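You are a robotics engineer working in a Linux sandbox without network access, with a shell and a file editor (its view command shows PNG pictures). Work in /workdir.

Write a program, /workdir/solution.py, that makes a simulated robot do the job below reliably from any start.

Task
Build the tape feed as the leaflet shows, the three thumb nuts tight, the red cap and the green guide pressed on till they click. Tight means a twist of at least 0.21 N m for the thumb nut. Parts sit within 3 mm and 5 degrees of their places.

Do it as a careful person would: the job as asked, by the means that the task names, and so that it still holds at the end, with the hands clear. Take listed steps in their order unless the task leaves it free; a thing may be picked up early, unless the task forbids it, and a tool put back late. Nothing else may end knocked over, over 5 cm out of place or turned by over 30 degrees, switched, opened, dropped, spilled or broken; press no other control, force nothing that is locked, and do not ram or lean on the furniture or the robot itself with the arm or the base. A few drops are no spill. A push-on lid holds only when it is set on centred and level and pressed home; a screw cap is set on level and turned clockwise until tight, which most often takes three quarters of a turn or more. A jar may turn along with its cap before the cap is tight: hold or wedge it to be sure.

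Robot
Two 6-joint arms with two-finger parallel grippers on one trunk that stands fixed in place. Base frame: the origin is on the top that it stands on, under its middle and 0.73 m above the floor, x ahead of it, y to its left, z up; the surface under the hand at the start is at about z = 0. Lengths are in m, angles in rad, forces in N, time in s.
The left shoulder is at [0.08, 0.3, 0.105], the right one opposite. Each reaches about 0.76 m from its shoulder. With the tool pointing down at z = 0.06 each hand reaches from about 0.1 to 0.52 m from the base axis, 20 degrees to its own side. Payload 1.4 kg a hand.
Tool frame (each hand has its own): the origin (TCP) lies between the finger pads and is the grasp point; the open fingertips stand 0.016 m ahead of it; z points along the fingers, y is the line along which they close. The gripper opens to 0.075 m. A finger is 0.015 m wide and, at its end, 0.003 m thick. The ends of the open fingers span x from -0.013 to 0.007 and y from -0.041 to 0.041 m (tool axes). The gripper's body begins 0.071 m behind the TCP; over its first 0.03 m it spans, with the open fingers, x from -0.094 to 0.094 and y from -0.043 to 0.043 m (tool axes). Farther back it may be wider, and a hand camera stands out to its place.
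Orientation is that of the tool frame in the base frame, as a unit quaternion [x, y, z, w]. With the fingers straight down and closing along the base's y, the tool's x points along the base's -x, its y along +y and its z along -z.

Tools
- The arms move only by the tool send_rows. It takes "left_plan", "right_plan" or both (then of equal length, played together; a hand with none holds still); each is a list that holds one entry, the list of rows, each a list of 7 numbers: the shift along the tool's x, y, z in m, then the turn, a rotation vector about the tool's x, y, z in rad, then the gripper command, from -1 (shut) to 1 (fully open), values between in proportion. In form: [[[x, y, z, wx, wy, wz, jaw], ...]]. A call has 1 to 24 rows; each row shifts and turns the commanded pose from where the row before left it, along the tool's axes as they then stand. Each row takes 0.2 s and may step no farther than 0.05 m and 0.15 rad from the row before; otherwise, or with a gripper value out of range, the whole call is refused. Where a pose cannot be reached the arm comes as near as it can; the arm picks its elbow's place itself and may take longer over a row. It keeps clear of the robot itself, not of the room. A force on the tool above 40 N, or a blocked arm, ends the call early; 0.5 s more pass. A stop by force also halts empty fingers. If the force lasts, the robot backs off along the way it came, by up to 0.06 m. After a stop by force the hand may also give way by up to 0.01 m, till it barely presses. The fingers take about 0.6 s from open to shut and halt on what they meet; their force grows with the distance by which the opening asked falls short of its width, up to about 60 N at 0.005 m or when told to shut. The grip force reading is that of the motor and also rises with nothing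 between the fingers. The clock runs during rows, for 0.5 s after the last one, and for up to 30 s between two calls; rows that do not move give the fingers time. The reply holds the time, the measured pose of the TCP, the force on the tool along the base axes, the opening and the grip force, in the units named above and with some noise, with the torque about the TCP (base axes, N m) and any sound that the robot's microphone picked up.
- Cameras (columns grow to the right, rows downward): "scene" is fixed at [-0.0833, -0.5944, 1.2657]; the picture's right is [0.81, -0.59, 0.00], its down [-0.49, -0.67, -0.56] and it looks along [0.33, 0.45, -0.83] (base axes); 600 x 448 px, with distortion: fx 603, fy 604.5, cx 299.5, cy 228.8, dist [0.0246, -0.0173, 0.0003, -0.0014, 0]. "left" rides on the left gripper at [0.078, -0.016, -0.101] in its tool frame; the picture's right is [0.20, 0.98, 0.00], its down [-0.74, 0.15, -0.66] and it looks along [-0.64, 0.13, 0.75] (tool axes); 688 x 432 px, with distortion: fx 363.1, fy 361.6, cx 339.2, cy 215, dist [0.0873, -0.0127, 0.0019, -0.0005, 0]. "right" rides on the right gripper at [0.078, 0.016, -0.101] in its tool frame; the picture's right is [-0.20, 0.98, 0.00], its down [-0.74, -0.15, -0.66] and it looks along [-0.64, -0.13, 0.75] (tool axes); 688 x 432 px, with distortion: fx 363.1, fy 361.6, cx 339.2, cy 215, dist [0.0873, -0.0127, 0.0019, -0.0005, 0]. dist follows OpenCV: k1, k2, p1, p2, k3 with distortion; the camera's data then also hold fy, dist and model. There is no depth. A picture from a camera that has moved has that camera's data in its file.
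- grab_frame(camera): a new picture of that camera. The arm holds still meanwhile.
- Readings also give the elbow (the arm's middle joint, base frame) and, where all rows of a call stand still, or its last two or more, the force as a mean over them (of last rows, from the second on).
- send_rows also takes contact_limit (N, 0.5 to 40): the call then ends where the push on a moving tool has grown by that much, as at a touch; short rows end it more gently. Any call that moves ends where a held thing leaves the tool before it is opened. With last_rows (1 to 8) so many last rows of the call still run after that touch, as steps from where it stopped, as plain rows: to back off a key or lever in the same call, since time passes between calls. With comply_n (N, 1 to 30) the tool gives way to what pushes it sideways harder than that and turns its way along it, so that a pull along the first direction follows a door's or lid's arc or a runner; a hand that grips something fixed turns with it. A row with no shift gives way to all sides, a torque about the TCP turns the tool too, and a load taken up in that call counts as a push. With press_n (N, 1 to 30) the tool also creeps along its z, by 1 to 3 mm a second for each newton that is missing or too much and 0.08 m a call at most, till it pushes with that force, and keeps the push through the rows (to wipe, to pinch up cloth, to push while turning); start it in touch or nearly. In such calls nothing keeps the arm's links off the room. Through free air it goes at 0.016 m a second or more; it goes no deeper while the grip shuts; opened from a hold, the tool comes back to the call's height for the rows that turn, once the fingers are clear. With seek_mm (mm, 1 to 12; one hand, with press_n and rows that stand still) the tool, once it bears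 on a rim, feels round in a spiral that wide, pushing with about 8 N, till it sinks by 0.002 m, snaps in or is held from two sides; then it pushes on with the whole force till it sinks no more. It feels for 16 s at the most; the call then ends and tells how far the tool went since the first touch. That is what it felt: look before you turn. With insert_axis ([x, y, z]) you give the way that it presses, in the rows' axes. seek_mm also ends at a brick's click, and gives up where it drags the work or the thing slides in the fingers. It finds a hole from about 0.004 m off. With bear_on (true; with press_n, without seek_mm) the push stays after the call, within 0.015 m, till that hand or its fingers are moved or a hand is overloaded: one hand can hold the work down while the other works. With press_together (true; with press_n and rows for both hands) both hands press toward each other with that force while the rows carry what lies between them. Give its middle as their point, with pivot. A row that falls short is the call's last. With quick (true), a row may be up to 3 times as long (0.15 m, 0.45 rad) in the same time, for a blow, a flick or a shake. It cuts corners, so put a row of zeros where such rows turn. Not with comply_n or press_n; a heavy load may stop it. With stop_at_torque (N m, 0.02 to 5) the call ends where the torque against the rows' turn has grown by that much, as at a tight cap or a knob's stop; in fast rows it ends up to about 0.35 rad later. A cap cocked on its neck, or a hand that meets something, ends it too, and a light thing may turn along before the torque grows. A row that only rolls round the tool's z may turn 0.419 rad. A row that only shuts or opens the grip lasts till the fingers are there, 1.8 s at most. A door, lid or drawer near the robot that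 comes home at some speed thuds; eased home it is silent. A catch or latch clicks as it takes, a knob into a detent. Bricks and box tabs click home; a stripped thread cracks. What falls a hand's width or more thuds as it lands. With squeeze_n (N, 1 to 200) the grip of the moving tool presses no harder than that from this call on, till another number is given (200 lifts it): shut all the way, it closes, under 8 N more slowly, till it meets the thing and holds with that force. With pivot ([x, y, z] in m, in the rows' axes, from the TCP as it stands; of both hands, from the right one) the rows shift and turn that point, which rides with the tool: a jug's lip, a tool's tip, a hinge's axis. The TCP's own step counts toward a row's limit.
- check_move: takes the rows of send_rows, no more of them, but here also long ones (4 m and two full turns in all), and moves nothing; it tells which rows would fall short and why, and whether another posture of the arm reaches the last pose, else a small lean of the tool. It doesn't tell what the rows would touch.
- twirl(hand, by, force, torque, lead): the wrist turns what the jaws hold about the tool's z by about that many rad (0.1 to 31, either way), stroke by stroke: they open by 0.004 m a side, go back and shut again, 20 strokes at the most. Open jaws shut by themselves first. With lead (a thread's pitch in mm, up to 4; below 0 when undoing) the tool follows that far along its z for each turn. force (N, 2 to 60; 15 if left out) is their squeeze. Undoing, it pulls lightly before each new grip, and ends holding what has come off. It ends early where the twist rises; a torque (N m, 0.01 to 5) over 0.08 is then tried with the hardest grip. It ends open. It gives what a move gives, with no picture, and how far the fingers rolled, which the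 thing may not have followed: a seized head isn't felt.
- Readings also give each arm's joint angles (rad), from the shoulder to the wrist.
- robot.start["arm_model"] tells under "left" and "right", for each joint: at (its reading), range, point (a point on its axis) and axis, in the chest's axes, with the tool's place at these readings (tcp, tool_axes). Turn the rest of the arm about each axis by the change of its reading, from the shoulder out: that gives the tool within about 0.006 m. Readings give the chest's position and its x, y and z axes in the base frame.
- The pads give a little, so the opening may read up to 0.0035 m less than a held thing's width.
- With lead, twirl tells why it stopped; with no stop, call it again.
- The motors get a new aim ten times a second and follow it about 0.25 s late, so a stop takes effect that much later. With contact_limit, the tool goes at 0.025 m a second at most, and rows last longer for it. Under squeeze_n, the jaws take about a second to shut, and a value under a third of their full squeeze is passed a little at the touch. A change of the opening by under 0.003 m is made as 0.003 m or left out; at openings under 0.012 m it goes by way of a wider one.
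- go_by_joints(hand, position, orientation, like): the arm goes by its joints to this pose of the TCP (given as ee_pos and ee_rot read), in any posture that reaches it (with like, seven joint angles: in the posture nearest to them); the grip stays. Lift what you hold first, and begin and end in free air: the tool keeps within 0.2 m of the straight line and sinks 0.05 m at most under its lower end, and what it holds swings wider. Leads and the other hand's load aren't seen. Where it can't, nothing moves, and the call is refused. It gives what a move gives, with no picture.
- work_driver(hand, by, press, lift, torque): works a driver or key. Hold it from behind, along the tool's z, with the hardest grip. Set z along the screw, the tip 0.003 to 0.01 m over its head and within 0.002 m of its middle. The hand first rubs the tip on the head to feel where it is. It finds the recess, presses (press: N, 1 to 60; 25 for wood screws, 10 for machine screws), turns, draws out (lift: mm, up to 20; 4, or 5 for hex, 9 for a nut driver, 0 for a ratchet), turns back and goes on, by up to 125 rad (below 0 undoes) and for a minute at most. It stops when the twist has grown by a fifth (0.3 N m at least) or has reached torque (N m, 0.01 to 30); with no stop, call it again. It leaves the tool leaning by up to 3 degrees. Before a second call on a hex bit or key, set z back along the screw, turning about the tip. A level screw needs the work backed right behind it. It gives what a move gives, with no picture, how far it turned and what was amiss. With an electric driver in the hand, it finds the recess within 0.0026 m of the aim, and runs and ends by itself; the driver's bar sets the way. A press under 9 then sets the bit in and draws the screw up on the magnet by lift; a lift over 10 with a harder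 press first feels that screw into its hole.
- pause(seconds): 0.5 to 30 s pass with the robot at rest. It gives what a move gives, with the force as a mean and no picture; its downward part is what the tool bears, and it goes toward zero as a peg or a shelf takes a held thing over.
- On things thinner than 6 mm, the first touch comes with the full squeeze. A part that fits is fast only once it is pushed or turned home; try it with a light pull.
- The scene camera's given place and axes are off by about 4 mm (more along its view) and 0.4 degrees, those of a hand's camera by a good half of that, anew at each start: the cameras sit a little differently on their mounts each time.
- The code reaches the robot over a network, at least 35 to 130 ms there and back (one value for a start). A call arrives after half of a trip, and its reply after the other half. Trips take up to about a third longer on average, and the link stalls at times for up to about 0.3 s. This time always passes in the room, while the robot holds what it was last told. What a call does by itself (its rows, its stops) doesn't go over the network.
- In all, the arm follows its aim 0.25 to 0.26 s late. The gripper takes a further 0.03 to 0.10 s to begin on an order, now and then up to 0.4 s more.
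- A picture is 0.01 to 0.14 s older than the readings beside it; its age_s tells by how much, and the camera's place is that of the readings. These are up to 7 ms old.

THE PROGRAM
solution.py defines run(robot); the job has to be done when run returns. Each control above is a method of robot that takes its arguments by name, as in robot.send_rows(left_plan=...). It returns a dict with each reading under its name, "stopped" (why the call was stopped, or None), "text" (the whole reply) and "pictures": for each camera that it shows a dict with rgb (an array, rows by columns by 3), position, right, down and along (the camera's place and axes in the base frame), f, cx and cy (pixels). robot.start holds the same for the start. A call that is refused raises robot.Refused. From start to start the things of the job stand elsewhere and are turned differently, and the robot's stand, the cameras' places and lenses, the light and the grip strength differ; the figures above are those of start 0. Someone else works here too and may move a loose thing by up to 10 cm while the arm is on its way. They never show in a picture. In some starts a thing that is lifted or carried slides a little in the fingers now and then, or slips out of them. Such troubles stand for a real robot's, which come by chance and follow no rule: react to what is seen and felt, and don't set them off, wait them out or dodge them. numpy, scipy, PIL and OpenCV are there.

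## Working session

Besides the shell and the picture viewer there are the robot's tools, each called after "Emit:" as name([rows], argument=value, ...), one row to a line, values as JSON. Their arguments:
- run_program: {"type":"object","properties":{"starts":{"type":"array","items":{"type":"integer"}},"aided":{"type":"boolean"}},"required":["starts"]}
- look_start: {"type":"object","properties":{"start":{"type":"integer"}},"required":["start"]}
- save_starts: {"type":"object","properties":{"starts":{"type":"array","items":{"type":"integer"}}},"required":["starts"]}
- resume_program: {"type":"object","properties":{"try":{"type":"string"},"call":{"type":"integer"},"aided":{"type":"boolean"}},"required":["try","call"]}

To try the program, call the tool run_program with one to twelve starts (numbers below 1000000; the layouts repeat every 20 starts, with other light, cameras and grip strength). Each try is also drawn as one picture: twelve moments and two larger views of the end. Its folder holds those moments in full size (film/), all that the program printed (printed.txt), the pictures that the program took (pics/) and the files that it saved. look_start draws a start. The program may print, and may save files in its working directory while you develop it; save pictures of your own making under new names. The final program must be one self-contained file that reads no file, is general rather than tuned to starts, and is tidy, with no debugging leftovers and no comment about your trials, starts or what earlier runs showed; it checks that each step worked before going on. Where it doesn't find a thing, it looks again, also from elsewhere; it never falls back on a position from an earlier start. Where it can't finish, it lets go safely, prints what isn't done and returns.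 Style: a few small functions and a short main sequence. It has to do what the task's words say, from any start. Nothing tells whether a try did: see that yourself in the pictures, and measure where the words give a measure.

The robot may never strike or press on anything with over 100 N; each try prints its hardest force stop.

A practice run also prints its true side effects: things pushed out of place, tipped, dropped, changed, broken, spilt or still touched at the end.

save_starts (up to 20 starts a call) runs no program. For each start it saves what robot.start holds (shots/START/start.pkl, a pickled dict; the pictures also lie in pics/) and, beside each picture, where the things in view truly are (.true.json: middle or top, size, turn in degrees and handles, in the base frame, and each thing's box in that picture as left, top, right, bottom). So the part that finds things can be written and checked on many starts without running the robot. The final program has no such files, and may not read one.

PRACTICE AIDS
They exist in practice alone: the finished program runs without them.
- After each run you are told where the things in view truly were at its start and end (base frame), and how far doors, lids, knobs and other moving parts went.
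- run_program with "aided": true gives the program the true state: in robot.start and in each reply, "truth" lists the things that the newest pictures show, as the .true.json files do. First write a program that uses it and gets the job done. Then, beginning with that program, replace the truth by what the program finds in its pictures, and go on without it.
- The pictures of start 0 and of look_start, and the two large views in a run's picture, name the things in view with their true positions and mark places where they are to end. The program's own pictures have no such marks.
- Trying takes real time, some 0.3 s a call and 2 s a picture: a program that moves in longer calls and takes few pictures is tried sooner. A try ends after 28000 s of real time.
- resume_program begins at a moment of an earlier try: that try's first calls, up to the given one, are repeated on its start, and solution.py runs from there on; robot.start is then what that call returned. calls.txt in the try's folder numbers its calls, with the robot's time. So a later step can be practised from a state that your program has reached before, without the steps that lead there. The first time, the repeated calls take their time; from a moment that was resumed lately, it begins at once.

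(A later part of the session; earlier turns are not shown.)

```bash
cd /workdir; cat dev/src/50_find.py dev/src/55_parts.py dev/src/60_bench.py
```

```text
# ---------------------------------------------------------------- finding the things


def find_fixture(views):
    """The fixture's pose and a rough correction of each arm's tool, from where the views show wood."""
    arms = list(dict.fromkeys(view.arm for view in views))
    pixels = [view.grid(14) for view in views]
    colours = [view.sample(grid[None])[0] + 1 for view, grid in zip(views, pixels)]
    wood = np.clip(np.log(np.vstack(colours)) @ (4, 0, -4) - 0.4, 0, 1)
    scale = np.r_[0.1, 0.2, 0.2, [0.015] * 3, [0.06] * 3, [0.015] * 3, [0.06] * 3]

    def misfit(x, blur):
        shifts = dict(zip(arms, x[3:].reshape(2, 6)))
        for view in views:
            view.camera = inv(pose((*x[:2], 0), (0, 0, x[2]))) @ view.tool @ step(shifts[view.arm]) @ view.arm.mount
        points = np.vstack([view.cast(grid, 0.013) for view, grid in zip(views, pixels)])
        board, plate = (np.tanh(np.maximum(s.corners.min(0) - points, points - s.corners.max(0))[:, :2].max(1) / blur)
                        for s in (BOARD, PLATE))
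        return np.r_[(plate - board) / 2 - wood, x[2:] / scale[2:]]

    starts = [np.r_[x, y, yaw, np.zeros(12)] for x in (0.25, 0.31, 0.37) for y in np.arange(-0.25, 0.3, 0.05)
              for yaw in (-0.2, 0, 0.2)]
    x = min(starts, key=lambda x: norm(misfit(x, 0.03)))
    for blur in (0.025, 0.01, 0.004):
        x = least_squares(misfit, x, x_scale=scale, args=[blur], ftol=1e-3).x
    return pose((*x[:2], 0), (0, 0, x[2])), dict(zip(arms, x[3:].reshape(2, 6)))


def calibrate(views):
    """Finds the fixture and lets each arm learn its errors from the views."""
    fixture, guesses = find_fixture(views)
    for view in views:
        view.arm.base = inv(fixture)
        view.arm.aim(view)
    views = sorted(views, key=lambda view: -len(view.outline(placed([PLATE]))[0]))
    for arm, guess in guesses.items():
        own = [view for view in views if view.arm is arm]
        arm.learn(own[0], lambda spread: Match(twist(step(guess), EYE), spread_of(5, 1), 1, 0))
        for doubt in (arm.doubt, arm.doubt):
            arm.doubt = doubt
            matches = [arm.align(view, placed(FIXTURE), placed([LEAFLET])) for view in own]
        if sum((match.support - 0.45) * match.length for match in matches) <= 0:
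            raise Setback("the base plate is not to be made out")
    return fixture


GROUND = Terrain(placed([BOARD, PLATE, *STAND[:3]]))


def overlies(block, points, margin=0):
    """Which points lie straight above or below an upright box."""
    return (np.abs(points - block.middle) < np.ptp(block.corners, axis=0) / 2 + margin)[..., :2].all(-1)


class Sight:
    """The paint at every few pixels of a view, where neither the hand nor the given bodies are in the way."""

    def __init__(self, view, bodies, stride=3):
        self.view, self.stride = view, stride
        self.pixels = np.mgrid[4:view.size[1] - 4:stride, 4:view.size[0] - 4:stride][::-1].transpose(1, 2, 0)
        self.points = view.cast(self.pixels, -5 * MM).reshape(*self.pixels.shape[:2], 3)
        self.open = overlies(TABLE, view.cast(self.pixels, 0.035)).reshape(self.pixels.shape[:2])
        self.open[self.open] = view.sees(self.points[self.open], bodies)
        logs = np.log(view.sample(self.pixels) + 3)
        table = np.array([*PAINTS.values(), *SHADED.values()])
        width = 0.07 + 0.12 * norm(table[:, :2], axis=1)
        misfit = (norm(logs[..., None, ::2] - logs[..., None, 1:2] - table[:, :2], axis=3) / width) ** 2
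        hue = misfit[..., :len(PAINTS)].argmin(2)
        level = logs.mean(2) - np.median(np.r_[(logs.mean(2) - table[hue, 2])[self.open & (hue < 2)], 5.14])
        misfit += ((np.clip(level, -1.1, 0.3)[..., None] - table[:, 2]) / 0.25) ** 2 + 4 * np.log(width)
        names, ground = np.array([*PAINTS, *SHADED]), view.cast(self.pixels, 0.016).reshape(*hue.shape, 1, 3)
        misfit += 9 * (names == "table") * overlies(BOARD, ground, -12 * MM)
        misfit += np.where(overlies(PLATE, ground, 4 * MM), 2 * (names == "light") * (table[:, 2] < 0), 9 * (names == "plate"))
        self.paint = names[misfit.argmin(2)]

    def covered(self, part, points, margin=0):
        eye = self.view.camera[:3, 3]
        back = inv(part.bodies[0][1])
        points, eye = carry(back, points), carry(back, eye)
        return np.any([solid.hides(points, eye, margin) for solid in part.kind.solids], axis=0)

    def around(self, part, scale=1.3):
        """Index of some hundred samples round the part."""
        size = scale * part.kind.radius * self.view.focal[0] / max(norm(part.place - self.view.camera[:3, 3]), 0.05)
        middle, size = (self.view.project(part.place)[::-1] - 4) / self.stride, 1.25 * size / self.stride
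        return tuple(slice(max(int(m - size), 0), max(int(m + size) + 2, 0), int(size / 14) + 1) for m in middle)

    def compare(self, part):
        """How well the part's silhouette and paint agree, and the shift from one to the other."""
        window = self.around(part)
        free = self.open[window]
        patches = cv2.connectedComponents(np.uint8(np.pad(np.isin(self.paint[window], part.kind.paints) & free, 1)))[1]
        points, patches = self.points[window][free], patches[1:-1, 1:-1][free]
        shape = self.covered(part, points) if len(points) else free[free]
        near = norm(np.cross(part.place - self.view.camera[:3, 3], unit(points - self.view.camera[:3, 3])), axis=1)
        eye, ends = (carry(inv(part.pose), p) for p in (self.view.camera[:3, 3], points))
        face = eye + (ends - eye) * ((np.sign(eye[2]) * part.kind.height / 2 - eye[2]) / (ends - eye)[:, 2:])
        solid = norm(face[:, :2], axis=1) >= part.kind.solids[0].bore
        shape &= solid
        blob = np.isin(patches, patches[shape & (patches > 0)]) & (near < 1.25 * part.kind.radius) & solid
        if not shape.any() or not blob.any():
            return 0, np.zeros(3)
        pixels = self.pixels[window][free]
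        seen, expected = self.view.cast([pixels[blob].mean(0), pixels[shape].mean(0)], part.place[2])
        return (shape & blob).sum() / (shape | blob).sum(), seen - expected

    def strike(self, part):
        """Leaves the part's silhouette out from now on."""
        window = tuple(slice(s.start, s.stop) for s in self.around(part))
        free = self.open[window]
        if free.any():
            free[free.copy()] = ~self.covered(part, self.points[window][free], 1.2 * MM)


def rest(part):
    """Lowers or lifts the part onto the ground."""
    skin = part.kind.skin @ part.pose[:3, :3].T
    part.pose = raised(part.pose, (GROUND.height(part.place + 0.8 * skin) - part.place[2] - skin[:, 2]).max())
    return part


def downhill(place, radius):
    """Direction of the step in the ground near a place, or None."""
    offsets = np.array(circle(radius, 0))
    heights = GROUND.height(place + offsets)
    return unit((heights.mean() - heights) @ offsets) if np.ptp(heights) > MM else None


def roller_kind(view, part, blockers):
    """Tells the rubber roller from the others by the colour of its waist, where that shows."""
    waist = carry(part.pose, np.vstack([circle(12.5, z) for z in (-6, 0, 6)]) * MM)
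    waist = waist[view.sees(waist, part.bodies + blockers)]
    if len(waist) < 22:
        return part.kind
    red, green, _ = np.median(view.sample(view.project(waist)[None])[0], axis=0)
    return RUBBER if red > 1.28 * green else ROLLER


def refine(sight, part, blockers):
    """The part fitted to the edges in the sight, how well its paint agrees, and how well its edges."""
    level = min(norm(part.pose[2, :3] - turn[2, :3]) for turn in part.kind.attitudes) < 0.03
    spread = spread_of((3, 3, 0.7), (0.5, 0.5, 10)) if level else spread_of((3, 3, 2), 8)
    frame = pose(part.place)
    ways = [part.pose @ turn for turn in spins(2 if part.kind is BRIDGE else 1)]    # only holes tell the bridge's ends apart
    match, way = max(((fit(Part(part.kind, way).bodies, frame, spread, sight.view, blockers, 5), way) for way in ways),
                     key=lambda pair: pair[0].support)
    part = Part(part.kind, frame @ step(match.shift) @ inv(frame) @ way)
    shown = sight.view.sees(carry(part.pose, part.kind.skin[::5]), blockers).mean()
    overlap = sight.compare(part)[0]
    part.score = overlap * (0.3 + 0.7 * match.support) * (0.35 + 0.65 * shown) + 0.04 * level
    if part.kind in (ROLLER, RUBBER) and part.score > 0.5:
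        part.kind = roller_kind(sight.view, part, blockers)
    return part, overlap, match.support


def guesses(sight, kind, pixel):
    """Poses of a kind near a pixel, rated by their silhouettes."""
    def slid(part, steps):
        for _ in range(steps):
            part.score, shift = sight.compare(rest(part))
            part.pose = pose(shift) @ part.pose
        return part

    place = sight.view.cast(pixel, 0.01 + kind.height / 2)[0]
    first = slid(Part(kind, pose(place) @ kind.rests[0]), 4)
    if first.score < (0.12 if len(kind.attitudes) > 7 else 0.3):
        return []
    down = downhill(first.place, kind.radius)
    tips = [EYE] if down is None else [pose(turn=np.cross((0, 0, 1), down) * angle)
                                      for angle in np.arange(0, 1, 0.25) * min(1, 0.02 / kind.radius) ** 1.2]
    turns = [tip @ turn for tip in tips for turn in kind.attitudes[:None if tip is tips[0] else 18 if kind is GUIDE else 1]]
    return [slid(Part(kind, pose(first.place) @ turn), 3) for turn in turns]


def detect(sight, kinds, blockers):
    """The parts of these kinds that the sight shows."""
    found = []
    for paint in dict.fromkeys(kind.paints[0] for kind in kinds):
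        tried = np.zeros(sight.open.shape, np.uint8)
        for _ in range(12):
            mask = cv2.morphologyEx(np.uint8(sight.paint == paint), cv2.MORPH_CLOSE, np.ones((3, 3))) * sight.open
            depth = cv2.distanceTransform(mask, cv2.DIST_L2, 3) * (tried == 0)
            seed = np.unravel_index(depth.argmax(), depth.shape)
            if depth[seed] < 1.9:
                break
            cv2.circle(tried, tuple(map(int, seed[::-1])), int(2 * depth[seed] + 2), 1, -1)
            rated = [part for kind in kinds if kind.paints[0] == paint for part in guesses(sight, kind, sight.pixels[seed])]
            rated = sorted((part for part in rated if part.score > 0.4), key=lambda part: -part.score)[:6]
            best = max((refine(sight, part, blockers)[0] for part in rated), key=lambda part: part.score, default=None)
            if best and best.score > 0.5:
                found.append(best)
                sight.strike(best)
    return found


# ---------------------------------------------------------------- what is where

TIPS = np.vstack([solid.skin(3 * MM) for solid in FINGERS[1][:2]])
SHANKS = np.vstack([solid.skin(6 * MM) for solid in FINGERS[1][2:]])
BODY = np.vstack([solid.skin(12 * MM) for solid in PALM])
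MOTOR = WRIST.skin(12 * MM)


def headroom(arm, terrain, tool, opening, wide=0, q=None):
    """How far a hand may sink before it comes too close to the terrain or to the foot of its arm."""
    def both(points):
        points = points + (0, opening / 2, 0)
        return np.vstack([points, points * (1, -1, 1)])

    q = arm.joints(tool) if q is None else q
    body = carry(arm.chain.forward(q), BODY) - arm.chain.foot
    over_foot = body[norm(body[:, :2], axis=1) < 0.07, 2] - 0.075
    motor = pose((-0.044, 0, 0), (0, 0, q[5])) @ pose((0.044, 0, 0))
    groups = ((both(TIPS), 2, 1.5), (both(SHANKS), 4, 2), (BODY, 9, 5), (carry(motor, MOTOR), 9, 5))
    return min(over_foot.min(initial=1), *(terrain.headroom(carry(tool, points), margin + wide) - gap * MM
                                           for points, margin, gap in groups))


def bodies_of(parts):
    return [body for part in parts for body in part.bodies]


def gap(one, two):
    return norm(one.place - two.place) - one.kind.radius - two.kind.radius


def same_place(one, two):
    """Whether two sightings cannot be of different parts."""
    return any(solid.distance(carry(inv(where), a.place[None]))[0] < 0.45 * min(a.kind.height, a.kind.span(EYE))
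               for a, b in ((one, two), (two, one)) for solid, where in b.bodies)


class Bench:
    """The arms, the parts that lie about, and those that are built in."""

    def __init__(self, robot):
        self.arms = [Arm(robot, "left"), Arm(robot, "right")]
        self.loose, self.built, self.last_seen, self.vain_searches = [], [], {}, []
        self.working = self.arms[-1]
        self.origin = None                  # where the held part lay
        self.fixed = self.ground = None     # what stands round the fixture, and the height map of it all

    def survey(self, offset):
        """Looks over the whole table for the fixture and the parts, with the arms swung on by some degrees."""
        for arm in self.arms:
            arm.jaw = 0
            arm.forget()
            arm.reset()
            arm.play([arm.overview(30), arm.overview(70)])
        views = [view for arm in self.arms for view in arm.sweep(offset)]
        self.fixed = placed([LEAFLET]) + placed(FEET, inv(calibrate(views)))
        self.ground = Terrain(placed(FIXTURE + STAND) + self.fixed)
        for view in views:
            self.review(view.arm.aim(view))

    def terrain(self, without=None):
        return Terrain(bodies_of(part for part in self.loose + self.built if part is not without), self.ground)

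    def around(self, part):
        """What is in the way of a hand that grasps the part; the fingers pass a small one on both sides."""
        return self.terrain(part if part.kind.radius < 0.04 else None)

    def lacks(self, kind):
        return sum(part.kind is kind for part in self.loose + self.built) < kind.count

    def has_room(self, part):
        """Whether a part can be where it seems to be: on the table and clear of what is built in."""
        skin = carry(part.pose, part.kind.skin)
        return overlies(TABLE, part.place) and all(solid.distance(carry(inv(where), skin)).min() > -2 * MM
                                               for solid, where in bodies_of(self.built))

    def look(self, arm, held=()):
        """Takes a picture, from which the arm learns where it is and the bench where the parts are."""
        view = arm.snap()
        arm.align(view, placed(FIXTURE) + bodies_of(self.built), self.fixed + bodies_of([*self.loose, *held]))
        return view

    def review(self, view):
        """Brings the list of loose parts up to date with a view."""
        kept = [part for part in self.loose if part.mounted]
        known = self.fixed + placed(FIXTURE[2:]) + bodies_of(self.built + kept)
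        sight = Sight(view, known)
        for part in sorted((part for part in self.loose if not part.mounted), key=lambda part: -part.kind.radius):
            others = known + bodies_of(other for other in self.loose if other is not part)
            if view.sees(carry(part.pose, part.kind.skin[::5]), others).mean() > 0.4:
                fresh, overlap, support = refine(sight, part, others)
                if overlap < 0.35:
                    continue
                part.score *= 0.9
                if overlap * support < 0.7:
                    kept += [part, fresh]
                    continue
                part.pose, part.kind, part.score = fresh.pose, fresh.kind, max(part.score, fresh.score)
            kept.append(part)
            if part.score > 0.7:
                sight.strike(part)
        wanted = [kind for kind in KINDS if sum(part.kind is kind for part in self.built) < kind.count]
        self.loose = []
        for part in sorted(kept + detect(sight, wanted, known), key=lambda part: -part.score - part.mounted):
            twin = next((other for other in self.loose if same_place(part, other)), None)
            if twin and {twin.kind, part.kind} == {ROLLER, RUBBER}:
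                twin.kind = roller_kind(view, replace(twin, kind=RUBBER), known)
            elif not twin and part.kind in [*wanted, RUBBER] and (part.mounted or self.has_room(part)):
                self.loose.append(part)
```

```bash
cd /workdir; cat dev/src/70_plan.py dev/src/90_main.py
```

```text
# ---------------------------------------------------------------- planning

ROOMY, TIGHT, LET_GO = 16 * MM, 10 * MM, 7 * MM         # by how much the jaws are wider than the part


@dataclass(eq=False)
class Seat:
    """Where a part is to be put. From that far above, its pin or socket guides it."""
    kind: Kind
    pose: np.ndarray
    depth: float = 0

    def offset(self, part):
        """How far a part is beside the seat and above it, and by what angle it leans."""
        off = part.place - self.pose[:3, 3]
        return norm(off[:2]), off[2], min(lean(part.pose @ like) for like in part.kind.alike[[0, -1]])

    def covers(self, part):
        return part.kind is self.kind and self.offset(part)[0] < 0.015

    def bears(self, part):
        aside, above, leans = self.offset(part)
        return aside < 2.5 * MM and above < self.depth and leans < 12 * DEG

    def holds(self, part):
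        aside, above, leans = self.offset(part)
        return aside < 2 * MM and abs(above) < 2.5 * MM and leans < 4 * DEG


@dataclass
class Stance:
    cost: float
    grasp: np.ndarray       # the tool's pose in the part's frame
    lift: float             # by how much the hand has to stay higher than that
    opening: float


@dataclass
class Move:
    cost: float
    arm: Arm
    part: Part
    pick: Stance
    seat: Seat
    put: Stance


def cheapest(moves):
    return min(filter(None, moves), key=lambda move: move.cost, default=None)


def stance(arm, terrain, thing, grasp, rise, lift_cost, most_lift, openings):
    """The easiest of the like ways to hold a part or a seat's part by that grasp, or None."""
    grasps = thing.kind.alike @ grasp
    tools = thing.pose @ grasps
    q = arm.rough_joints(tools)
    slack = np.minimum(arm.slack(q), arm.slack(arm.rough_joints(raised(tools, rise))) + 0.05)
    leans = np.arccos(np.clip(-tools[:, 2, 2], -1, 1))
    costs = np.clip(1 - slack / 0.3, 0, 1) ** 2 + leans ** 2 + 3 * np.abs(tools[:, 2, 1]) + 0.1 * np.abs(q - arm.q).max(1)
    costs += sum(np.exp(-norm(q - mishap, axis=1) / 0.6) for mishap in arm.mishaps)
    costs[(slack < 0.06) | (leans > 64 * DEG)] = np.inf
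    best = None
    for i in np.argsort(costs):
        if costs[i] >= (best.cost if best else np.inf):
            break
        aim = arm.joints(tools[i])
        for more, wide, extra in openings:
            opening = thing.kind.span(grasp) + more
            lift = max(0, -headroom(arm, terrain, tools[i], opening, wide, aim))
            cost = costs[i] + extra + lift * lift_cost
            if lift <= most_lift and cost < (best.cost if best else np.inf):
                best = Stance(cost, grasps[i], lift, opening)
            if not lift:
                break
    return best


def pick_stance(arm, terrain, part, grasp, leeway=0):
    most = (7.5 if part.kind is GUIDE or part.kind is NUT and lean(part.pose) > 2 else 3.5) * MM + leeway
    return stance(arm, terrain, part, grasp, 0.03, 150, most, [(ROOMY, 2, 0), (ROOMY, 0, 0.4), (TIGHT, 0, 1)])


def stroke(arm, seat, goal):
    """Poses of the tool round a nut, clockwise, from as far back to as far on as the arm gets."""
    tools = np.array([seat.pose @ pose(turn=(0, 0, -angle)) @ inv(seat.pose) @ goal for angle in np.arange(-32, 33) / 8])
    barred = arm.slack(arm.rough_joints(tools)) < 0.04
    barred[32] = False
    return tools[~barred & (barred.cumsum() == barred.cumsum()[32])]


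def put_stance(arm, terrain, seat, grasp):
    screws = seat.kind is NUT and seat.depth
    most = 0 if screws else max(seat.depth - 12 * MM, 3 * MM)
    put = stance(arm, terrain, seat, grasp, seat.depth + 0.012, 40, most, [(LET_GO, 1, 0), (LET_GO, 0, 0.3)])
    if put and screws:
        put.cost += 0.7 * max(0, 13 - len(stroke(arm, seat, seat.pose @ put.grasp)))
    return put


def spare_seats(terrain, part, near, *other_turns):
    """Free, level places to set the part down, in each attitude; the best come first."""
    spots = np.mgrid[-170:171:20, -440:441:20, 0:1].reshape(3, -1).T * MM
    rings = spots[:, None] + np.vstack([circle(r, 0, sides=24) for r in np.arange(0, part.kind.radius + 0.06, 0.008)])
    heights, radii = terrain.height(rings, 4), norm(rings[0] - spots[0], axis=1)
    uneven = (np.abs(heights - heights[:, :1]) > MM) & (radii < part.kind.radius + 8 * MM)
    free = np.where(heights > heights[:, :1] + 0.012, radii, 1).min(1) - part.kind.radius
    merit = np.minimum(free, 0.05) - 0.3 * norm(spots[:, :2] - near[:2], axis=1)
    chosen = []
    for i in np.argsort(-merit):
        if len(chosen) < 10 and heights[i, 0] < 0.012 and not uneven[i].any() and all(norm(spots[i] - s) > 0.05 for s in chosen):
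            chosen.append(spots[i])
    groups = [list(group) for _, group in itertools.groupby([*part.kind.rests, *other_turns], lambda turn: round(lean(turn), 2))]
    return [Seat(part.kind, rest(Part(part.kind, pose(spot) @ turn)).pose) for group in groups for spot in chosen for turn in group]


def plan(bench, part, seat, due=True):
    """The move that takes the part to its seat, if it is due, or else to a spare one from where it can go on."""
    around, empty, grasps = bench.around(part), bench.terrain(part), part.kind.grasps
    keys = [(arm, side, n) for arm in bench.arms for side, n in grasps]
    picks = {key: pick_stance(key[0], around, part, grasps[key[1:]]) for key in keys}
    puts = {key: put_stance(key[0], empty, seat, grasps[key[1:]]) for key in keys
            if key[1] and abs(key[2]) < (1 if part.kind is NUT else 9)}
    if not any(picks.values()) or due and not any(puts.values()):
        return None

    def easiest(goal, options):
        return cheapest(Move(pick.cost + put.cost + 0.017 * n * n, arm, part, pick, goal, put)
                        for (arm, _, n), pick, put in options if pick and put)

    def set_down(spare, arm, side, n):
        """A part that is let go with a small lean rights itself."""
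        for off in (0, -1, 1, -2, 2):
            if put := (side, n + off) in grasps and put_stance(arm, empty, spare, grasps[side, n + off]):
                return replace(put, cost=put.cost + 0.5 * abs(off))

    if part.mounted and seat.bears(part):
        return easiest(seat, ((key, pick, pick) for key, pick in picks.items() if key[1] and abs(key[2]) < 3))
    best = easiest(seat, ((key, picks[key], put) for key, put in puts.items() if due))
    between = np.mean([carry(arm.base, arm.chain.foot + (0.2, 0, 0)) for arm in bench.arms], axis=0)
    for spare in spare_seats(bench.terrain(), part, between) if not best or best.cost > 4 else ():
        onward = easiest(seat, ((key, pick_stance(key[0], empty, spare, grasps[key[1:]]), put)
                                for key, put in puts.items() if put))
        ahead = 2.5 + (onward.cost if onward else 20 + 3 * lean(spare.pose))
        if not best or ahead < best.cost:
            first = easiest(spare, ((key, pick, set_down(spare, *key)) for key, pick in picks.items() if pick))
            if first and (not best or first.cost + ahead < best.cost):
                best = replace(first, cost=first.cost + ahead)
    return best


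# ---------------------------------------------------------------- the job


def on(pin, kind, foot, hollow=0):
    """The seat on a pin of a part whose hole begins that far above its foot."""
    x, y, top = PINS[pin]
    return Seat(kind, pose(np.array([x, y, foot]) * MM) @ inv(kind.foot), (top - foot - hollow) * MM)


ROLLER_PINS, PILLARS = ("far pin", "middle pin", "near pin"), ("far pillar", "near pillar")
LEAFLET_STEPS = [
    [*(on(pin, SPACER, DECK) for pin in ROLLER_PINS), on("spindle", RING, DECK)],
    [on("spindle", PLATTER, DECK + 10)],
    [on("spindle", REEL, DECK + 13)],
    [on("spindle", COVER, DECK + 20, hollow=12.5)],
    [on("middle pin", RUBBER, DECK + 10)],
    [on("far pin", ROLLER, DECK + 10), on("near pin", ROLLER, DECK + 10)],
    [on(pin, SLEEVE, DECK) for pin in PILLARS],
    [Seat(BRIDGE, pose((0, -0.048, (DECK + 42) * MM)), (PINS["far pillar"][2] - DECK - 38) * MM)],
    [on("spindle", NUT, DECK + 49), *(on(pin, NUT, DECK + 46) for pin in PILLARS)],
    [Seat(GUIDE, pose((0, -0.152, (DECK + 19.5) * MM)), 10 * MM), on("middle pin", CAP, DECK + 46)],
]


def parts_for(bench, seat):
    parts = [part for part in bench.loose if part.kind is seat.kind]
    return [part for part in parts if part.mounted and seat.covers(part)] or [part for part in parts if not part.mounted]


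def next_move(bench, seats, tilt):
    """The easiest move towards the first seat; failing that, after a search, one that clears a neighbour away."""
    seat = seats[0]
    for _ in search(bench, seats, tilt):
        if move := cheapest(plan(bench, part, seat) for part in parts_for(bench, seat)):
            return move
    if not parts_for(bench, seat):
        raise Setback(f"the {seat.kind.name} is not to be seen")
    pairs = itertools.product([*parts_for(bench, seat), Part(seat.kind, seat.pose)], bench.loose)
    for part, other in sorted(pairs, key=lambda pair: gap(*pair)):
        later = next(later for seats in LEAFLET_STEPS for later in seats if later.kind is other.kind)
        if other is not part and not other.mounted and gap(part, other) < 0.08 and (move := plan(bench, other, later, False)):
            return move
    raise Setback(f"there is no way to the {seat.kind.name}")


def make_move(bench, seats, tilt):
    free_hand(bench)
    move = next_move(bench, seats, tilt)
    take_hold(bench, move)
    if move.seat is seats[0]:
        install(bench, move)
    else:
        move.arm.rise(0.03)
        set_aside(bench, move.arm, move.seat, move.put)


def attempt(action, *arguments):
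    """Tells whether the action went through. Whatever stops it, the robot has to go on and leave things safe."""
    try:
        action(*arguments)
    except Exception as setback:
        print(f"Setback: {setback}.")
        return False
    return True


def empty_seats(bench, seats):
    return [seat for seat in seats if not any(map(seat.covers, bench.built))]


def fill(bench, seats):
    """Fills the seats of one step of the leaflet; tells whether that worked."""
    for tilt in [20, 0, 35] * (3 + 2 * len(seats)):
        if (seats := empty_seats(bench, seats)) and not attempt(make_move, bench, seats, tilt):
            bench.working.mishaps.append(bench.working.q)
            seats.append(seats.pop(0))
    return not empty_seats(bench, seats)


def stand_back(bench):
    free_hand(bench)
    park(bench, bench.working)


def run(robot):
    bench = Bench(robot)
    if any(attempt(bench.survey, offset) for offset in (0, 7, 14)):
        for arm in bench.arms[::-1]:
            attempt(peer, bench, np.array(PINS["middle pin"]) * (MM, MM, 0), 20, [arm])
        for seats in LEAFLET_STEPS:
            if not fill(bench, seats):
                break
        any(attempt(stand_back, bench) for _ in range(4))
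    left = [seat.kind.name for seats in LEAFLET_STEPS for seat in empty_seats(bench, seats)]
    print(f"Not built in: {', '.join(left)}." if left else "The tape feed is built.")
```

```bash
cd /workdir; cat dev/src/80_skills.py
```

```text
# ---------------------------------------------------------------- handling

FREE_RUN = 240      # poses of a stroke, an eighth of a radian apart, that a nut just started surely turns freely


def travel(bench, arm, goal, jaw=None):
    """Takes a hand to a pose, on the shortest of several paths that clears everything."""
    if bench.working is not arm:
        park(bench, bench.working)
        bench.working = arm
    arm.reset()
    terrain, start, end = bench.terrain(), arm.tool, arm.joints(goal)
    jaw = arm.jaw if jaw is None else jaw

    def risk(aims):
        total = 0
        for a, b in zip([arm.q, *aims], aims):
            count = int(np.abs(b - a).max() / 0.06) + 1
            for q in np.linspace(b, a, count, endpoint=False):
                tool = arm.actual(q, 0, arm.error)
                room = min([headroom(arm, terrain, tool, max(jaw, arm.width), 6, q)]
                           + [terrain.headroom(carry(part.pose, part.kind.skin[::3]), 8) for part in arm.held(tool)])
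                total += (1 + 2000 * max(0.012 - room, 0)) * np.abs(b - a).max() / count
        return total

    paths = []
    for level in (0.1, 0.13, 0.17):
        up, over = (arm.joints(raised(tool, max(level - tool[2, 3], 0))) for tool in (start, goal))
        drawn_in = [np.r_[q[0], arm.overview(0)[1:4], q[4:]] for q in (up, over)]
        paths += [[up, up, over, over, end], [up, *drawn_in, over, over, end]]
    path = min(paths, key=risk)
    arm.lead(path[:2])
    arm.jaw = jaw
    arm.play(path[2:])
    if np.abs(arm.q - end).max() > 0.1:
        raise Setback("the hand did not get there")


def park(bench, arm):
    travel(bench, arm, arm.actual(arm.overview(70), 0, arm.error), 0)


def peer(bench, place, tilt, arms=()):
    """A picture of a place, taken from near by and from a side where nothing is in the way."""
    terrain, ways = bench.terrain(), []
    for arm, yaw, more in itertools.product(arms or bench.arms, range(0, 360, 20), (0, 15, 30)):
        tool = pointing(place, yaw * DEG, (tilt + more) * DEG) @ pose((0, 0, -0.09))
        lift = max(0, 0.01 - headroom(arm, terrain, tool, 0, 6))
        q = arm.rough_joints(raised(tool, lift))
        if lift < 0.05 and arm.slack(q) > 0.06:
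            ray = np.linspace(place, (raised(tool, lift) @ arm.mount)[:3, 3], 40)[4:]
            cost = 200 * max(0, 0.012 - terrain.headroom(ray, 4)) + 10 * lift + more / 15 + 0.3 * np.abs(q - arm.q).max()
            ways.append((cost + (arm is not bench.working), arm, raised(tool, lift)))
    _, arm, tool = min(ways, key=lambda way: way[0], default=(0, bench.working, None))
    if ways:
        travel(bench, arm, tool, 0)
    return bench.look(arm)


def close_in(bench, arm, part, pick):
    """Brings the open hand over a part; returns the part and the stance as they are from close by."""
    for _ in range(3):
        planned = part.pose @ pick.grasp
        back = raised(planned @ pose((0, 0, -0.03)), 0.02)
        lift = 5 * MM - headroom(arm, bench.terrain(), back, pick.opening, 4)
        travel(bench, arm, raised(back, max(lift, 0)), pick.opening)
        view = bench.look(arm)
        if part.mounted:
            break
        bench.review(view)
        seen = [other for other in bench.loose if other.kind is part.kind and norm(other.place - part.place) < 0.015]
        if not seen or not (pick := pick_stance(arm, bench.around(part := seen[0]), part, pick.grasp, 2 * MM)):
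            raise Setback(f"the {part.kind.name} does not lie as expected")
        off = twist(planned, part.pose @ pick.grasp)
        if norm(off[:3]) < 4 * MM and norm(off[3:]) < 10 * DEG:
            break
    return part, pick


def take_hold(bench, move):
    arm, bench.last_seen[move.part.kind] = move.arm, move.part.place
    part, pick = close_in(bench, arm, replace(move.part), move.pick)
    goal = raised(part.pose @ pick.grasp, pick.lift)
    over = pose(0.035 * unit((0, 0, 1) - goal[:3, 1] * goal[2, 1])) @ goal
    arm.jaw = pick.opening
    arm.settle(over, 1.5 * MM, 2)
    arm.slide(over, goal, 0.25)
    bench.loose = [other for other in bench.loose if not same_place(other, part)]
    bench.origin = Seat(part.kind, part.pose)
    arm.heard = ""
    arm.grip(goal, part.kind.squeeze)
    pad = part.pose @ pick.grasp @ PAD
    slip = twist(pad, arm.tool @ PAD) * (1, 0, 1, 0, 1, 0)
    arm.kind, arm.hold, arm.span = part.kind, PAD @ inv(pad @ step(slip)) @ part.pose, part.kind.span(pick.grasp)
    check_hold(arm)


def check_hold(arm):
    if not arm.gripping:
        setback = Setback(f"the {arm.kind.name} is not in the fingers")
        let_go(arm)
        raise setback


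def let_go(arm, rise=0.045):
    arm.release(LET_GO)
    arm.send()
    arm.rise(rise)


def spot_in_hand(bench, arm):
    """Takes a picture; returns the pose in which it shows the held part between the fingers, and how sure that is."""
    check_hold(arm)
    view = bench.look(arm, arm.held(arm.tool))
    frame, around = view.tool @ PAD, bodies_of(bench.built)

    def fitted(x, z, pitch):
        part = Part(arm.kind, frame @ pose((x * MM, 0, z * MM), (0, pitch * DEG, 0)) @ inv(PAD) @ arm.hold)
        match = fit(part.bodies, frame, spread_of((2, 0.4, 2), (1.5, 3, 1.5)), view, around, 8)
        hold = inv(view.tool) @ frame @ step(match.shift) @ inv(frame) @ part.pose
        change = twist(arm.hold, hold)
        return hold, match.support - 10 * norm(change[:3]) - 0.2 * norm(change[3:])

    best = fitted(0, 0, 0)
    if best[1] < 0.6:
        others = [fitted(*start) for start in itertools.product((-5, 0, 5), (0, 5), (-30, -15, 0, 15, 30))]
        best = max([best, *others], key=lambda pair: pair[1])
    return best


def line_up(bench, arm, seat, put, above, within):
    """Brings the held part just over its seat; returns the stance for the way in which it is really held."""
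    for _ in range(3):
        like = max(seat.kind.alike, key=lambda like: np.trace(like.T @ put.grasp @ arm.hold))
        travel(bench, arm, raised(seat.pose @ like @ inv(arm.hold), seat.depth + 0.02))
        hold, _ = spot_in_hand(bench, arm)
        change = twist(arm.hold, hold)
        if norm(change[:3]) < 6 * MM and norm(change[3:]) < 8 * DEG:
            arm.settle(raised(seat.pose @ like @ inv(hold), seat.depth + above), within, 3)
            return replace(put, grasp=like @ inv(hold))
        arm.hold = hold
        if not (put := put_stance(arm, bench.terrain(), seat, inv(hold))):
            break
    raise Setback(f"the {seat.kind.name} has slid in the fingers")


def lower(arm, goal, low):
    """Lowers the held part to a height over its seat; returns by how much it falls short."""
    high = (arm.tool - goal)[2, 3]
    if high > low:
        arm.slide(raised(goal, high), raised(goal, low), 0.1 if high - low < 0.017 else 0.3)
    return (arm.tool - goal)[2, 3] - low


def dip(arm, seat, goal, side):
    """Tips a corner of the held peg into its socket, draws it against the far walls and sets it upright."""
    tip = seat.pose[:3, 3] + (0, 0, seat.depth - seat.kind.height / 2)
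    onward = np.cross(goal[:3, 1], (0, 0, 1))
    along = unit(np.copysign(1, onward @ goal[:3, 2]) * onward + side * goal[:3, 1])
    across = np.cross((0, 0, 1), along)
    way = [pose(tip + (ahead * along + aside * across + (0, 0, up)) * MM, tilt * DEG * across)
           @ pose(-tip) @ raised(goal, seat.depth) for ahead, aside, up, tilt in
           [(-3.5, 0, 7, 17), (-3.5, 0, 2, 17), (-3.5, 0, -4, 17), (-2, 4, -4, 17), (0, -4, -4, 17), (3, 4, -4, 17),
            (6, -3, -4, 17), (8, 0, -4, 17), (7, 0, -5, 8), (5, 0, -6, 0), (2, 2, -7, -2), (0, -2, -7, 0), (0, 0, -7, 0)]]
    arm.settle(way[0], 1.2 * MM, 2)
    arm.follow(way, 0.3)


def enter(arm, seat, goal, attempt):
    """Sets the held part on the tip of its pin and, if it does not sink, feels round with a light push."""
    low, short = seat.depth - 7 * MM, 2.5 * MM if seat.kind not in FAST else 4 * MM
    if seat.kind is GUIDE:
        dip(arm, seat, goal, (-1) ** attempt)
    elif lower(arm, goal, low) > short:
        arm.follow([pose((2 + 0.8 * attempt) * MM * np.sin(a / 6) * np.array([np.cos(a), np.sin(a), 0])) @ raised(goal, low)
                    for a in np.linspace(0, 6 * np.pi, 22)])
    return (arm.tool - goal)[2, 3] - low < short + 0.5 * MM


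def turn(arm, tools, pace=1):
    """Goes along a stroke, from the pose that the tool is nearest to."""
    tools = tools[np.abs(arm.rough_joints(tools) - arm.q).max(1).argmin():]
    arm.follow([arm.tool, *tools[::-pace][::-1]], pace, quick=pace > 1)


def start_thread(arm, seat, goal):
    """Turns the nut on the tip of its pin; tells whether it then holds against a light pull."""
    turn(arm, stroke(arm, seat, raised(goal, seat.depth - 7 * MM)))
    before = arm.tool
    arm.rise(7 * MM)
    return (arm.tool - before)[2, 3] < 3 * MM


def tighten(arm, seat, free):
    """Runs the held nut down, by free poses at once and then in steps that shrink as the twist grows.

    Tells whether it came tight. The twist is read at rest; the fewer readings, the higher they have to be.
    """
    tools = seat.pose @ NUT.alike @ NUT.grasps[1, 0]
    way = stroke(arm, seat, tools[np.abs(arm.rough_joints(tools) - arm.q).max(1).argmin()])
    twists, at = [0.25], len(way)
    for _ in range(120):
        if at == len(way):
            arm.release(ROOMY)
            turn(arm, way[::-1], 3)
            arm.set_jaw(0)
            at = 1
        steps = min(max(free, int(np.clip(4.8 - 12 * twists[-1], 1, 4))), len(way) - at)
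        at, free = at + steps, free - steps
        turn(arm, way[:at], 3)
        twists.append(arm.twist)
        if not arm.gripping:
            break
        if any(sum(twists[-n:]) > 0.27 * n + 0.11 * n ** 0.5 for n in (1, 2, 4, 8)):
            return True
    return False


def mount(bench, arm, seat, put):
    """Threads the held part on its pin, or into its socket."""
    if seat.kind is NUT:
        first = stroke(arm, seat, raised(seat.pose @ put.grasp, seat.depth))[:3][-1]
        put = replace(put, grasp=inv(seat.pose) @ raised(first, -seat.depth))
    for attempt in range(4):
        put = line_up(bench, arm, seat, put, {GUIDE: 10, BRIDGE: 8}.get(seat.kind, 4) * MM, 0.8 * MM)
        goal = seat.pose @ put.grasp
        sank = enter(arm, seat, goal, attempt)
        if seat.kind is NUT:
            if start_thread(arm, seat, goal):
                return put
        elif sank or arm.clicked:
            hold, support = spot_in_hand(bench, arm)
            if support < 0.6 or seat.bears(Part(seat.kind, arm.tool @ hold)) or arm.clicked:
                return put
        arm.rise(0.02)
    raise Setback(f"the {seat.kind.name} does not go on")


def find_on_seat(bench, view, seat):
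    """The part that the view shows on a seat, or higher up on its pin, or None."""
    around = placed(FIXTURE) + bodies_of(bench.built)
    spread = spread_of((3, 3, 0.7) if seat.kind is REEL else (0.6, 0.6, 3), (6, 6, 1) if seat.kind is CAP else (2, 2, 1))
    best = Part(seat.kind, seat.pose, 0.45)
    for height in np.arange(0, seat.depth, 4 * MM):
        start = raised(seat.pose, height)
        match = fit(Part(seat.kind, start).bodies, start, spread, view, around)
        if match.length > 40 and height + match.shift[2] > -2.5 * MM and match.support > best.score + 0.1 * (height > 0):
            best = Part(seat.kind, start @ step(match.shift), match.support, mounted=True)
    return best if best.mounted else None


def centre(bench, arm, seat):
    """Shifts the held part, which no pin guides, to the middle of its seat."""
    for _ in range(3):
        part = find_on_seat(bench, bench.look(arm, arm.held(arm.tool)), seat)
        if not part or seat.offset(part)[0] < 1.2 * MM:
            break
        arm.settle(pose(seat.pose[:3, 3] - part.place + (0, 0, MM)) @ arm.tool, 0.7 * MM, 3)


def drive_home(bench, arm, seat, put, fresh):
    """Takes a mounted part down to its seat; tells whether it is fast there, as far as it has to be."""
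    if seat.kind in FAST:
        with suppress(Setback):
            if seat.kind is NUT:
                return tighten(arm, seat, FREE_RUN * fresh)
            if not arm.clicked:
                arm.press(28)
        return arm.clicked
    goal = raised(arm.tool, (seat.pose @ put.grasp - arm.tool)[2, 3])
    if lower(arm, goal, put.lift) > 4 * MM:
        arm.settle(raised(goal, put.lift), 1.4 * MM, 2)
        if (arm.tool - goal)[2, 3] - put.lift > max(seat.depth - 12 * MM, 8 * MM):
            raise Setback(f"the {seat.kind.name} has missed its pin")
    if seat.kind is REEL:
        centre(bench, arm, seat)
    return True


def install(bench, move):
    arm, seat, put = move.arm, move.seat, move.put
    if fresh := not (move.part.mounted and seat.bears(move.part)):
        arm.rise(0.03)
        put = mount(bench, arm, seat, put)
    fast = drive_home(bench, arm, seat, put, fresh)
    let_go(arm, 0.02)
    part = find_on_seat(bench, bench.look(arm, [Part(seat.kind, seat.pose)]), seat)
    arm.rise(max(0, seat.pose[2, 3] + seat.depth + 0.035 - arm.tool[2, 3]))
    snaps = seat.kind in (CAP, GUIDE)
    for tilt in (10, 30):
        if not (snaps and arm.clicked or part and seat.holds(part)):
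            part = find_on_seat(bench, peer(bench, seat.pose[:3, 3], tilt), seat) or part
    if arm.clicked if snaps else fast and (seat.holds(part) if part else seat.kind is NUT):
        return bench.built.append(Part(seat.kind, part.pose if part and seat.kind is REEL else seat.pose))
    if part or seat.kind is CAP:        # a cap that sits askew is hard to make out; the fingers will tell
        bench.loose.append(part or Part(CAP, raised(seat.pose, 2 * MM), 0.5, mounted=True))
    bench.last_seen[seat.kind] = seat.pose[:3, 3]
    raise Setback(f"the {seat.kind.name} is not home")


def set_aside(bench, arm, seat, put):
    leaning = Seat(seat.kind, rest(Part(seat.kind, seat.pose @ put.grasp @ arm.hold)).pose)
    put = line_up(bench, arm, leaning, replace(put, grasp=inv(arm.hold)), 12 * MM, 2.5 * MM)
    lower(arm, leaning.pose @ put.grasp, put.lift)
    let_go(arm)
    bench.loose.append(Part(seat.kind, seat.pose, 0.6))
    bench.last_seen[seat.kind] = seat.pose[:3, 3]


def free_hand(bench):
    """Sets down whatever the working hand still holds and, as it may have been mistaken, makes it out afresh."""
    arm = bench.working
    if not arm.kind:
        return
    arm.reset()
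    bench.last_seen[arm.kind] = arm.tool[:3, 3]
    check_hold(arm)
    terrain, part = bench.terrain(), arm.held(arm.tool)[0]
    arm.rise(max(0, 0.02 - terrain.headroom(carry(part.pose, part.kind.skin))))
    for spare in [*spare_seats(terrain, part, part.place, pose(turn=part.pose[:3, :3])), bench.origin]:
        if put := put_stance(arm, terrain, spare, inv(arm.hold)):
            set_aside(bench, arm, spare, put)
            return bench.review(peer(bench, bench.loose.pop().place, 20))
    arm.rise(min(0, 2 * MM - terrain.headroom(carry(arm.tool @ arm.hold, part.kind.skin))))
    let_go(arm)


def search(bench, seats, tilt):
    """Looks for the first seat's parts, first where one was last seen; pauses whenever all of them are known."""
    kind = seats[0].kind
    last = bench.last_seen.get(kind, seats[0].pose[:3, 3])
    last = np.r_[last[:2], bench.ground.height(last, 10)]
    pins = [seat for seat in seats if seat.kind is kind]
    places = [last, *(part.place for part in bench.loose if part.kind.solids is kind.solids)]
    if bench.vain_searches.count(kind) <= 2 * bench.lacks(kind):
        grid = [np.array([x, y, 0]) for x in (-0.13, 0.1) for y in np.arange(-0.45, 0.5, 0.15)]
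        places += sorted([seat.pose[:3, 3] for seat in pins] + grid, key=lambda place: norm(place - last))
    for place in places:
        if not bench.lacks(kind):
            yield
        view = peer(bench, place, tilt)
        for seat in pins:
            if norm((place - seat.pose[:3, 3])[:2]) < 0.02 and not any(map(seat.covers, bench.loose)):
                bench.loose += filter(None, [find_on_seat(bench, view, seat)])
        bench.review(view)
    bench.vain_searches.append(kind)
    yield
```

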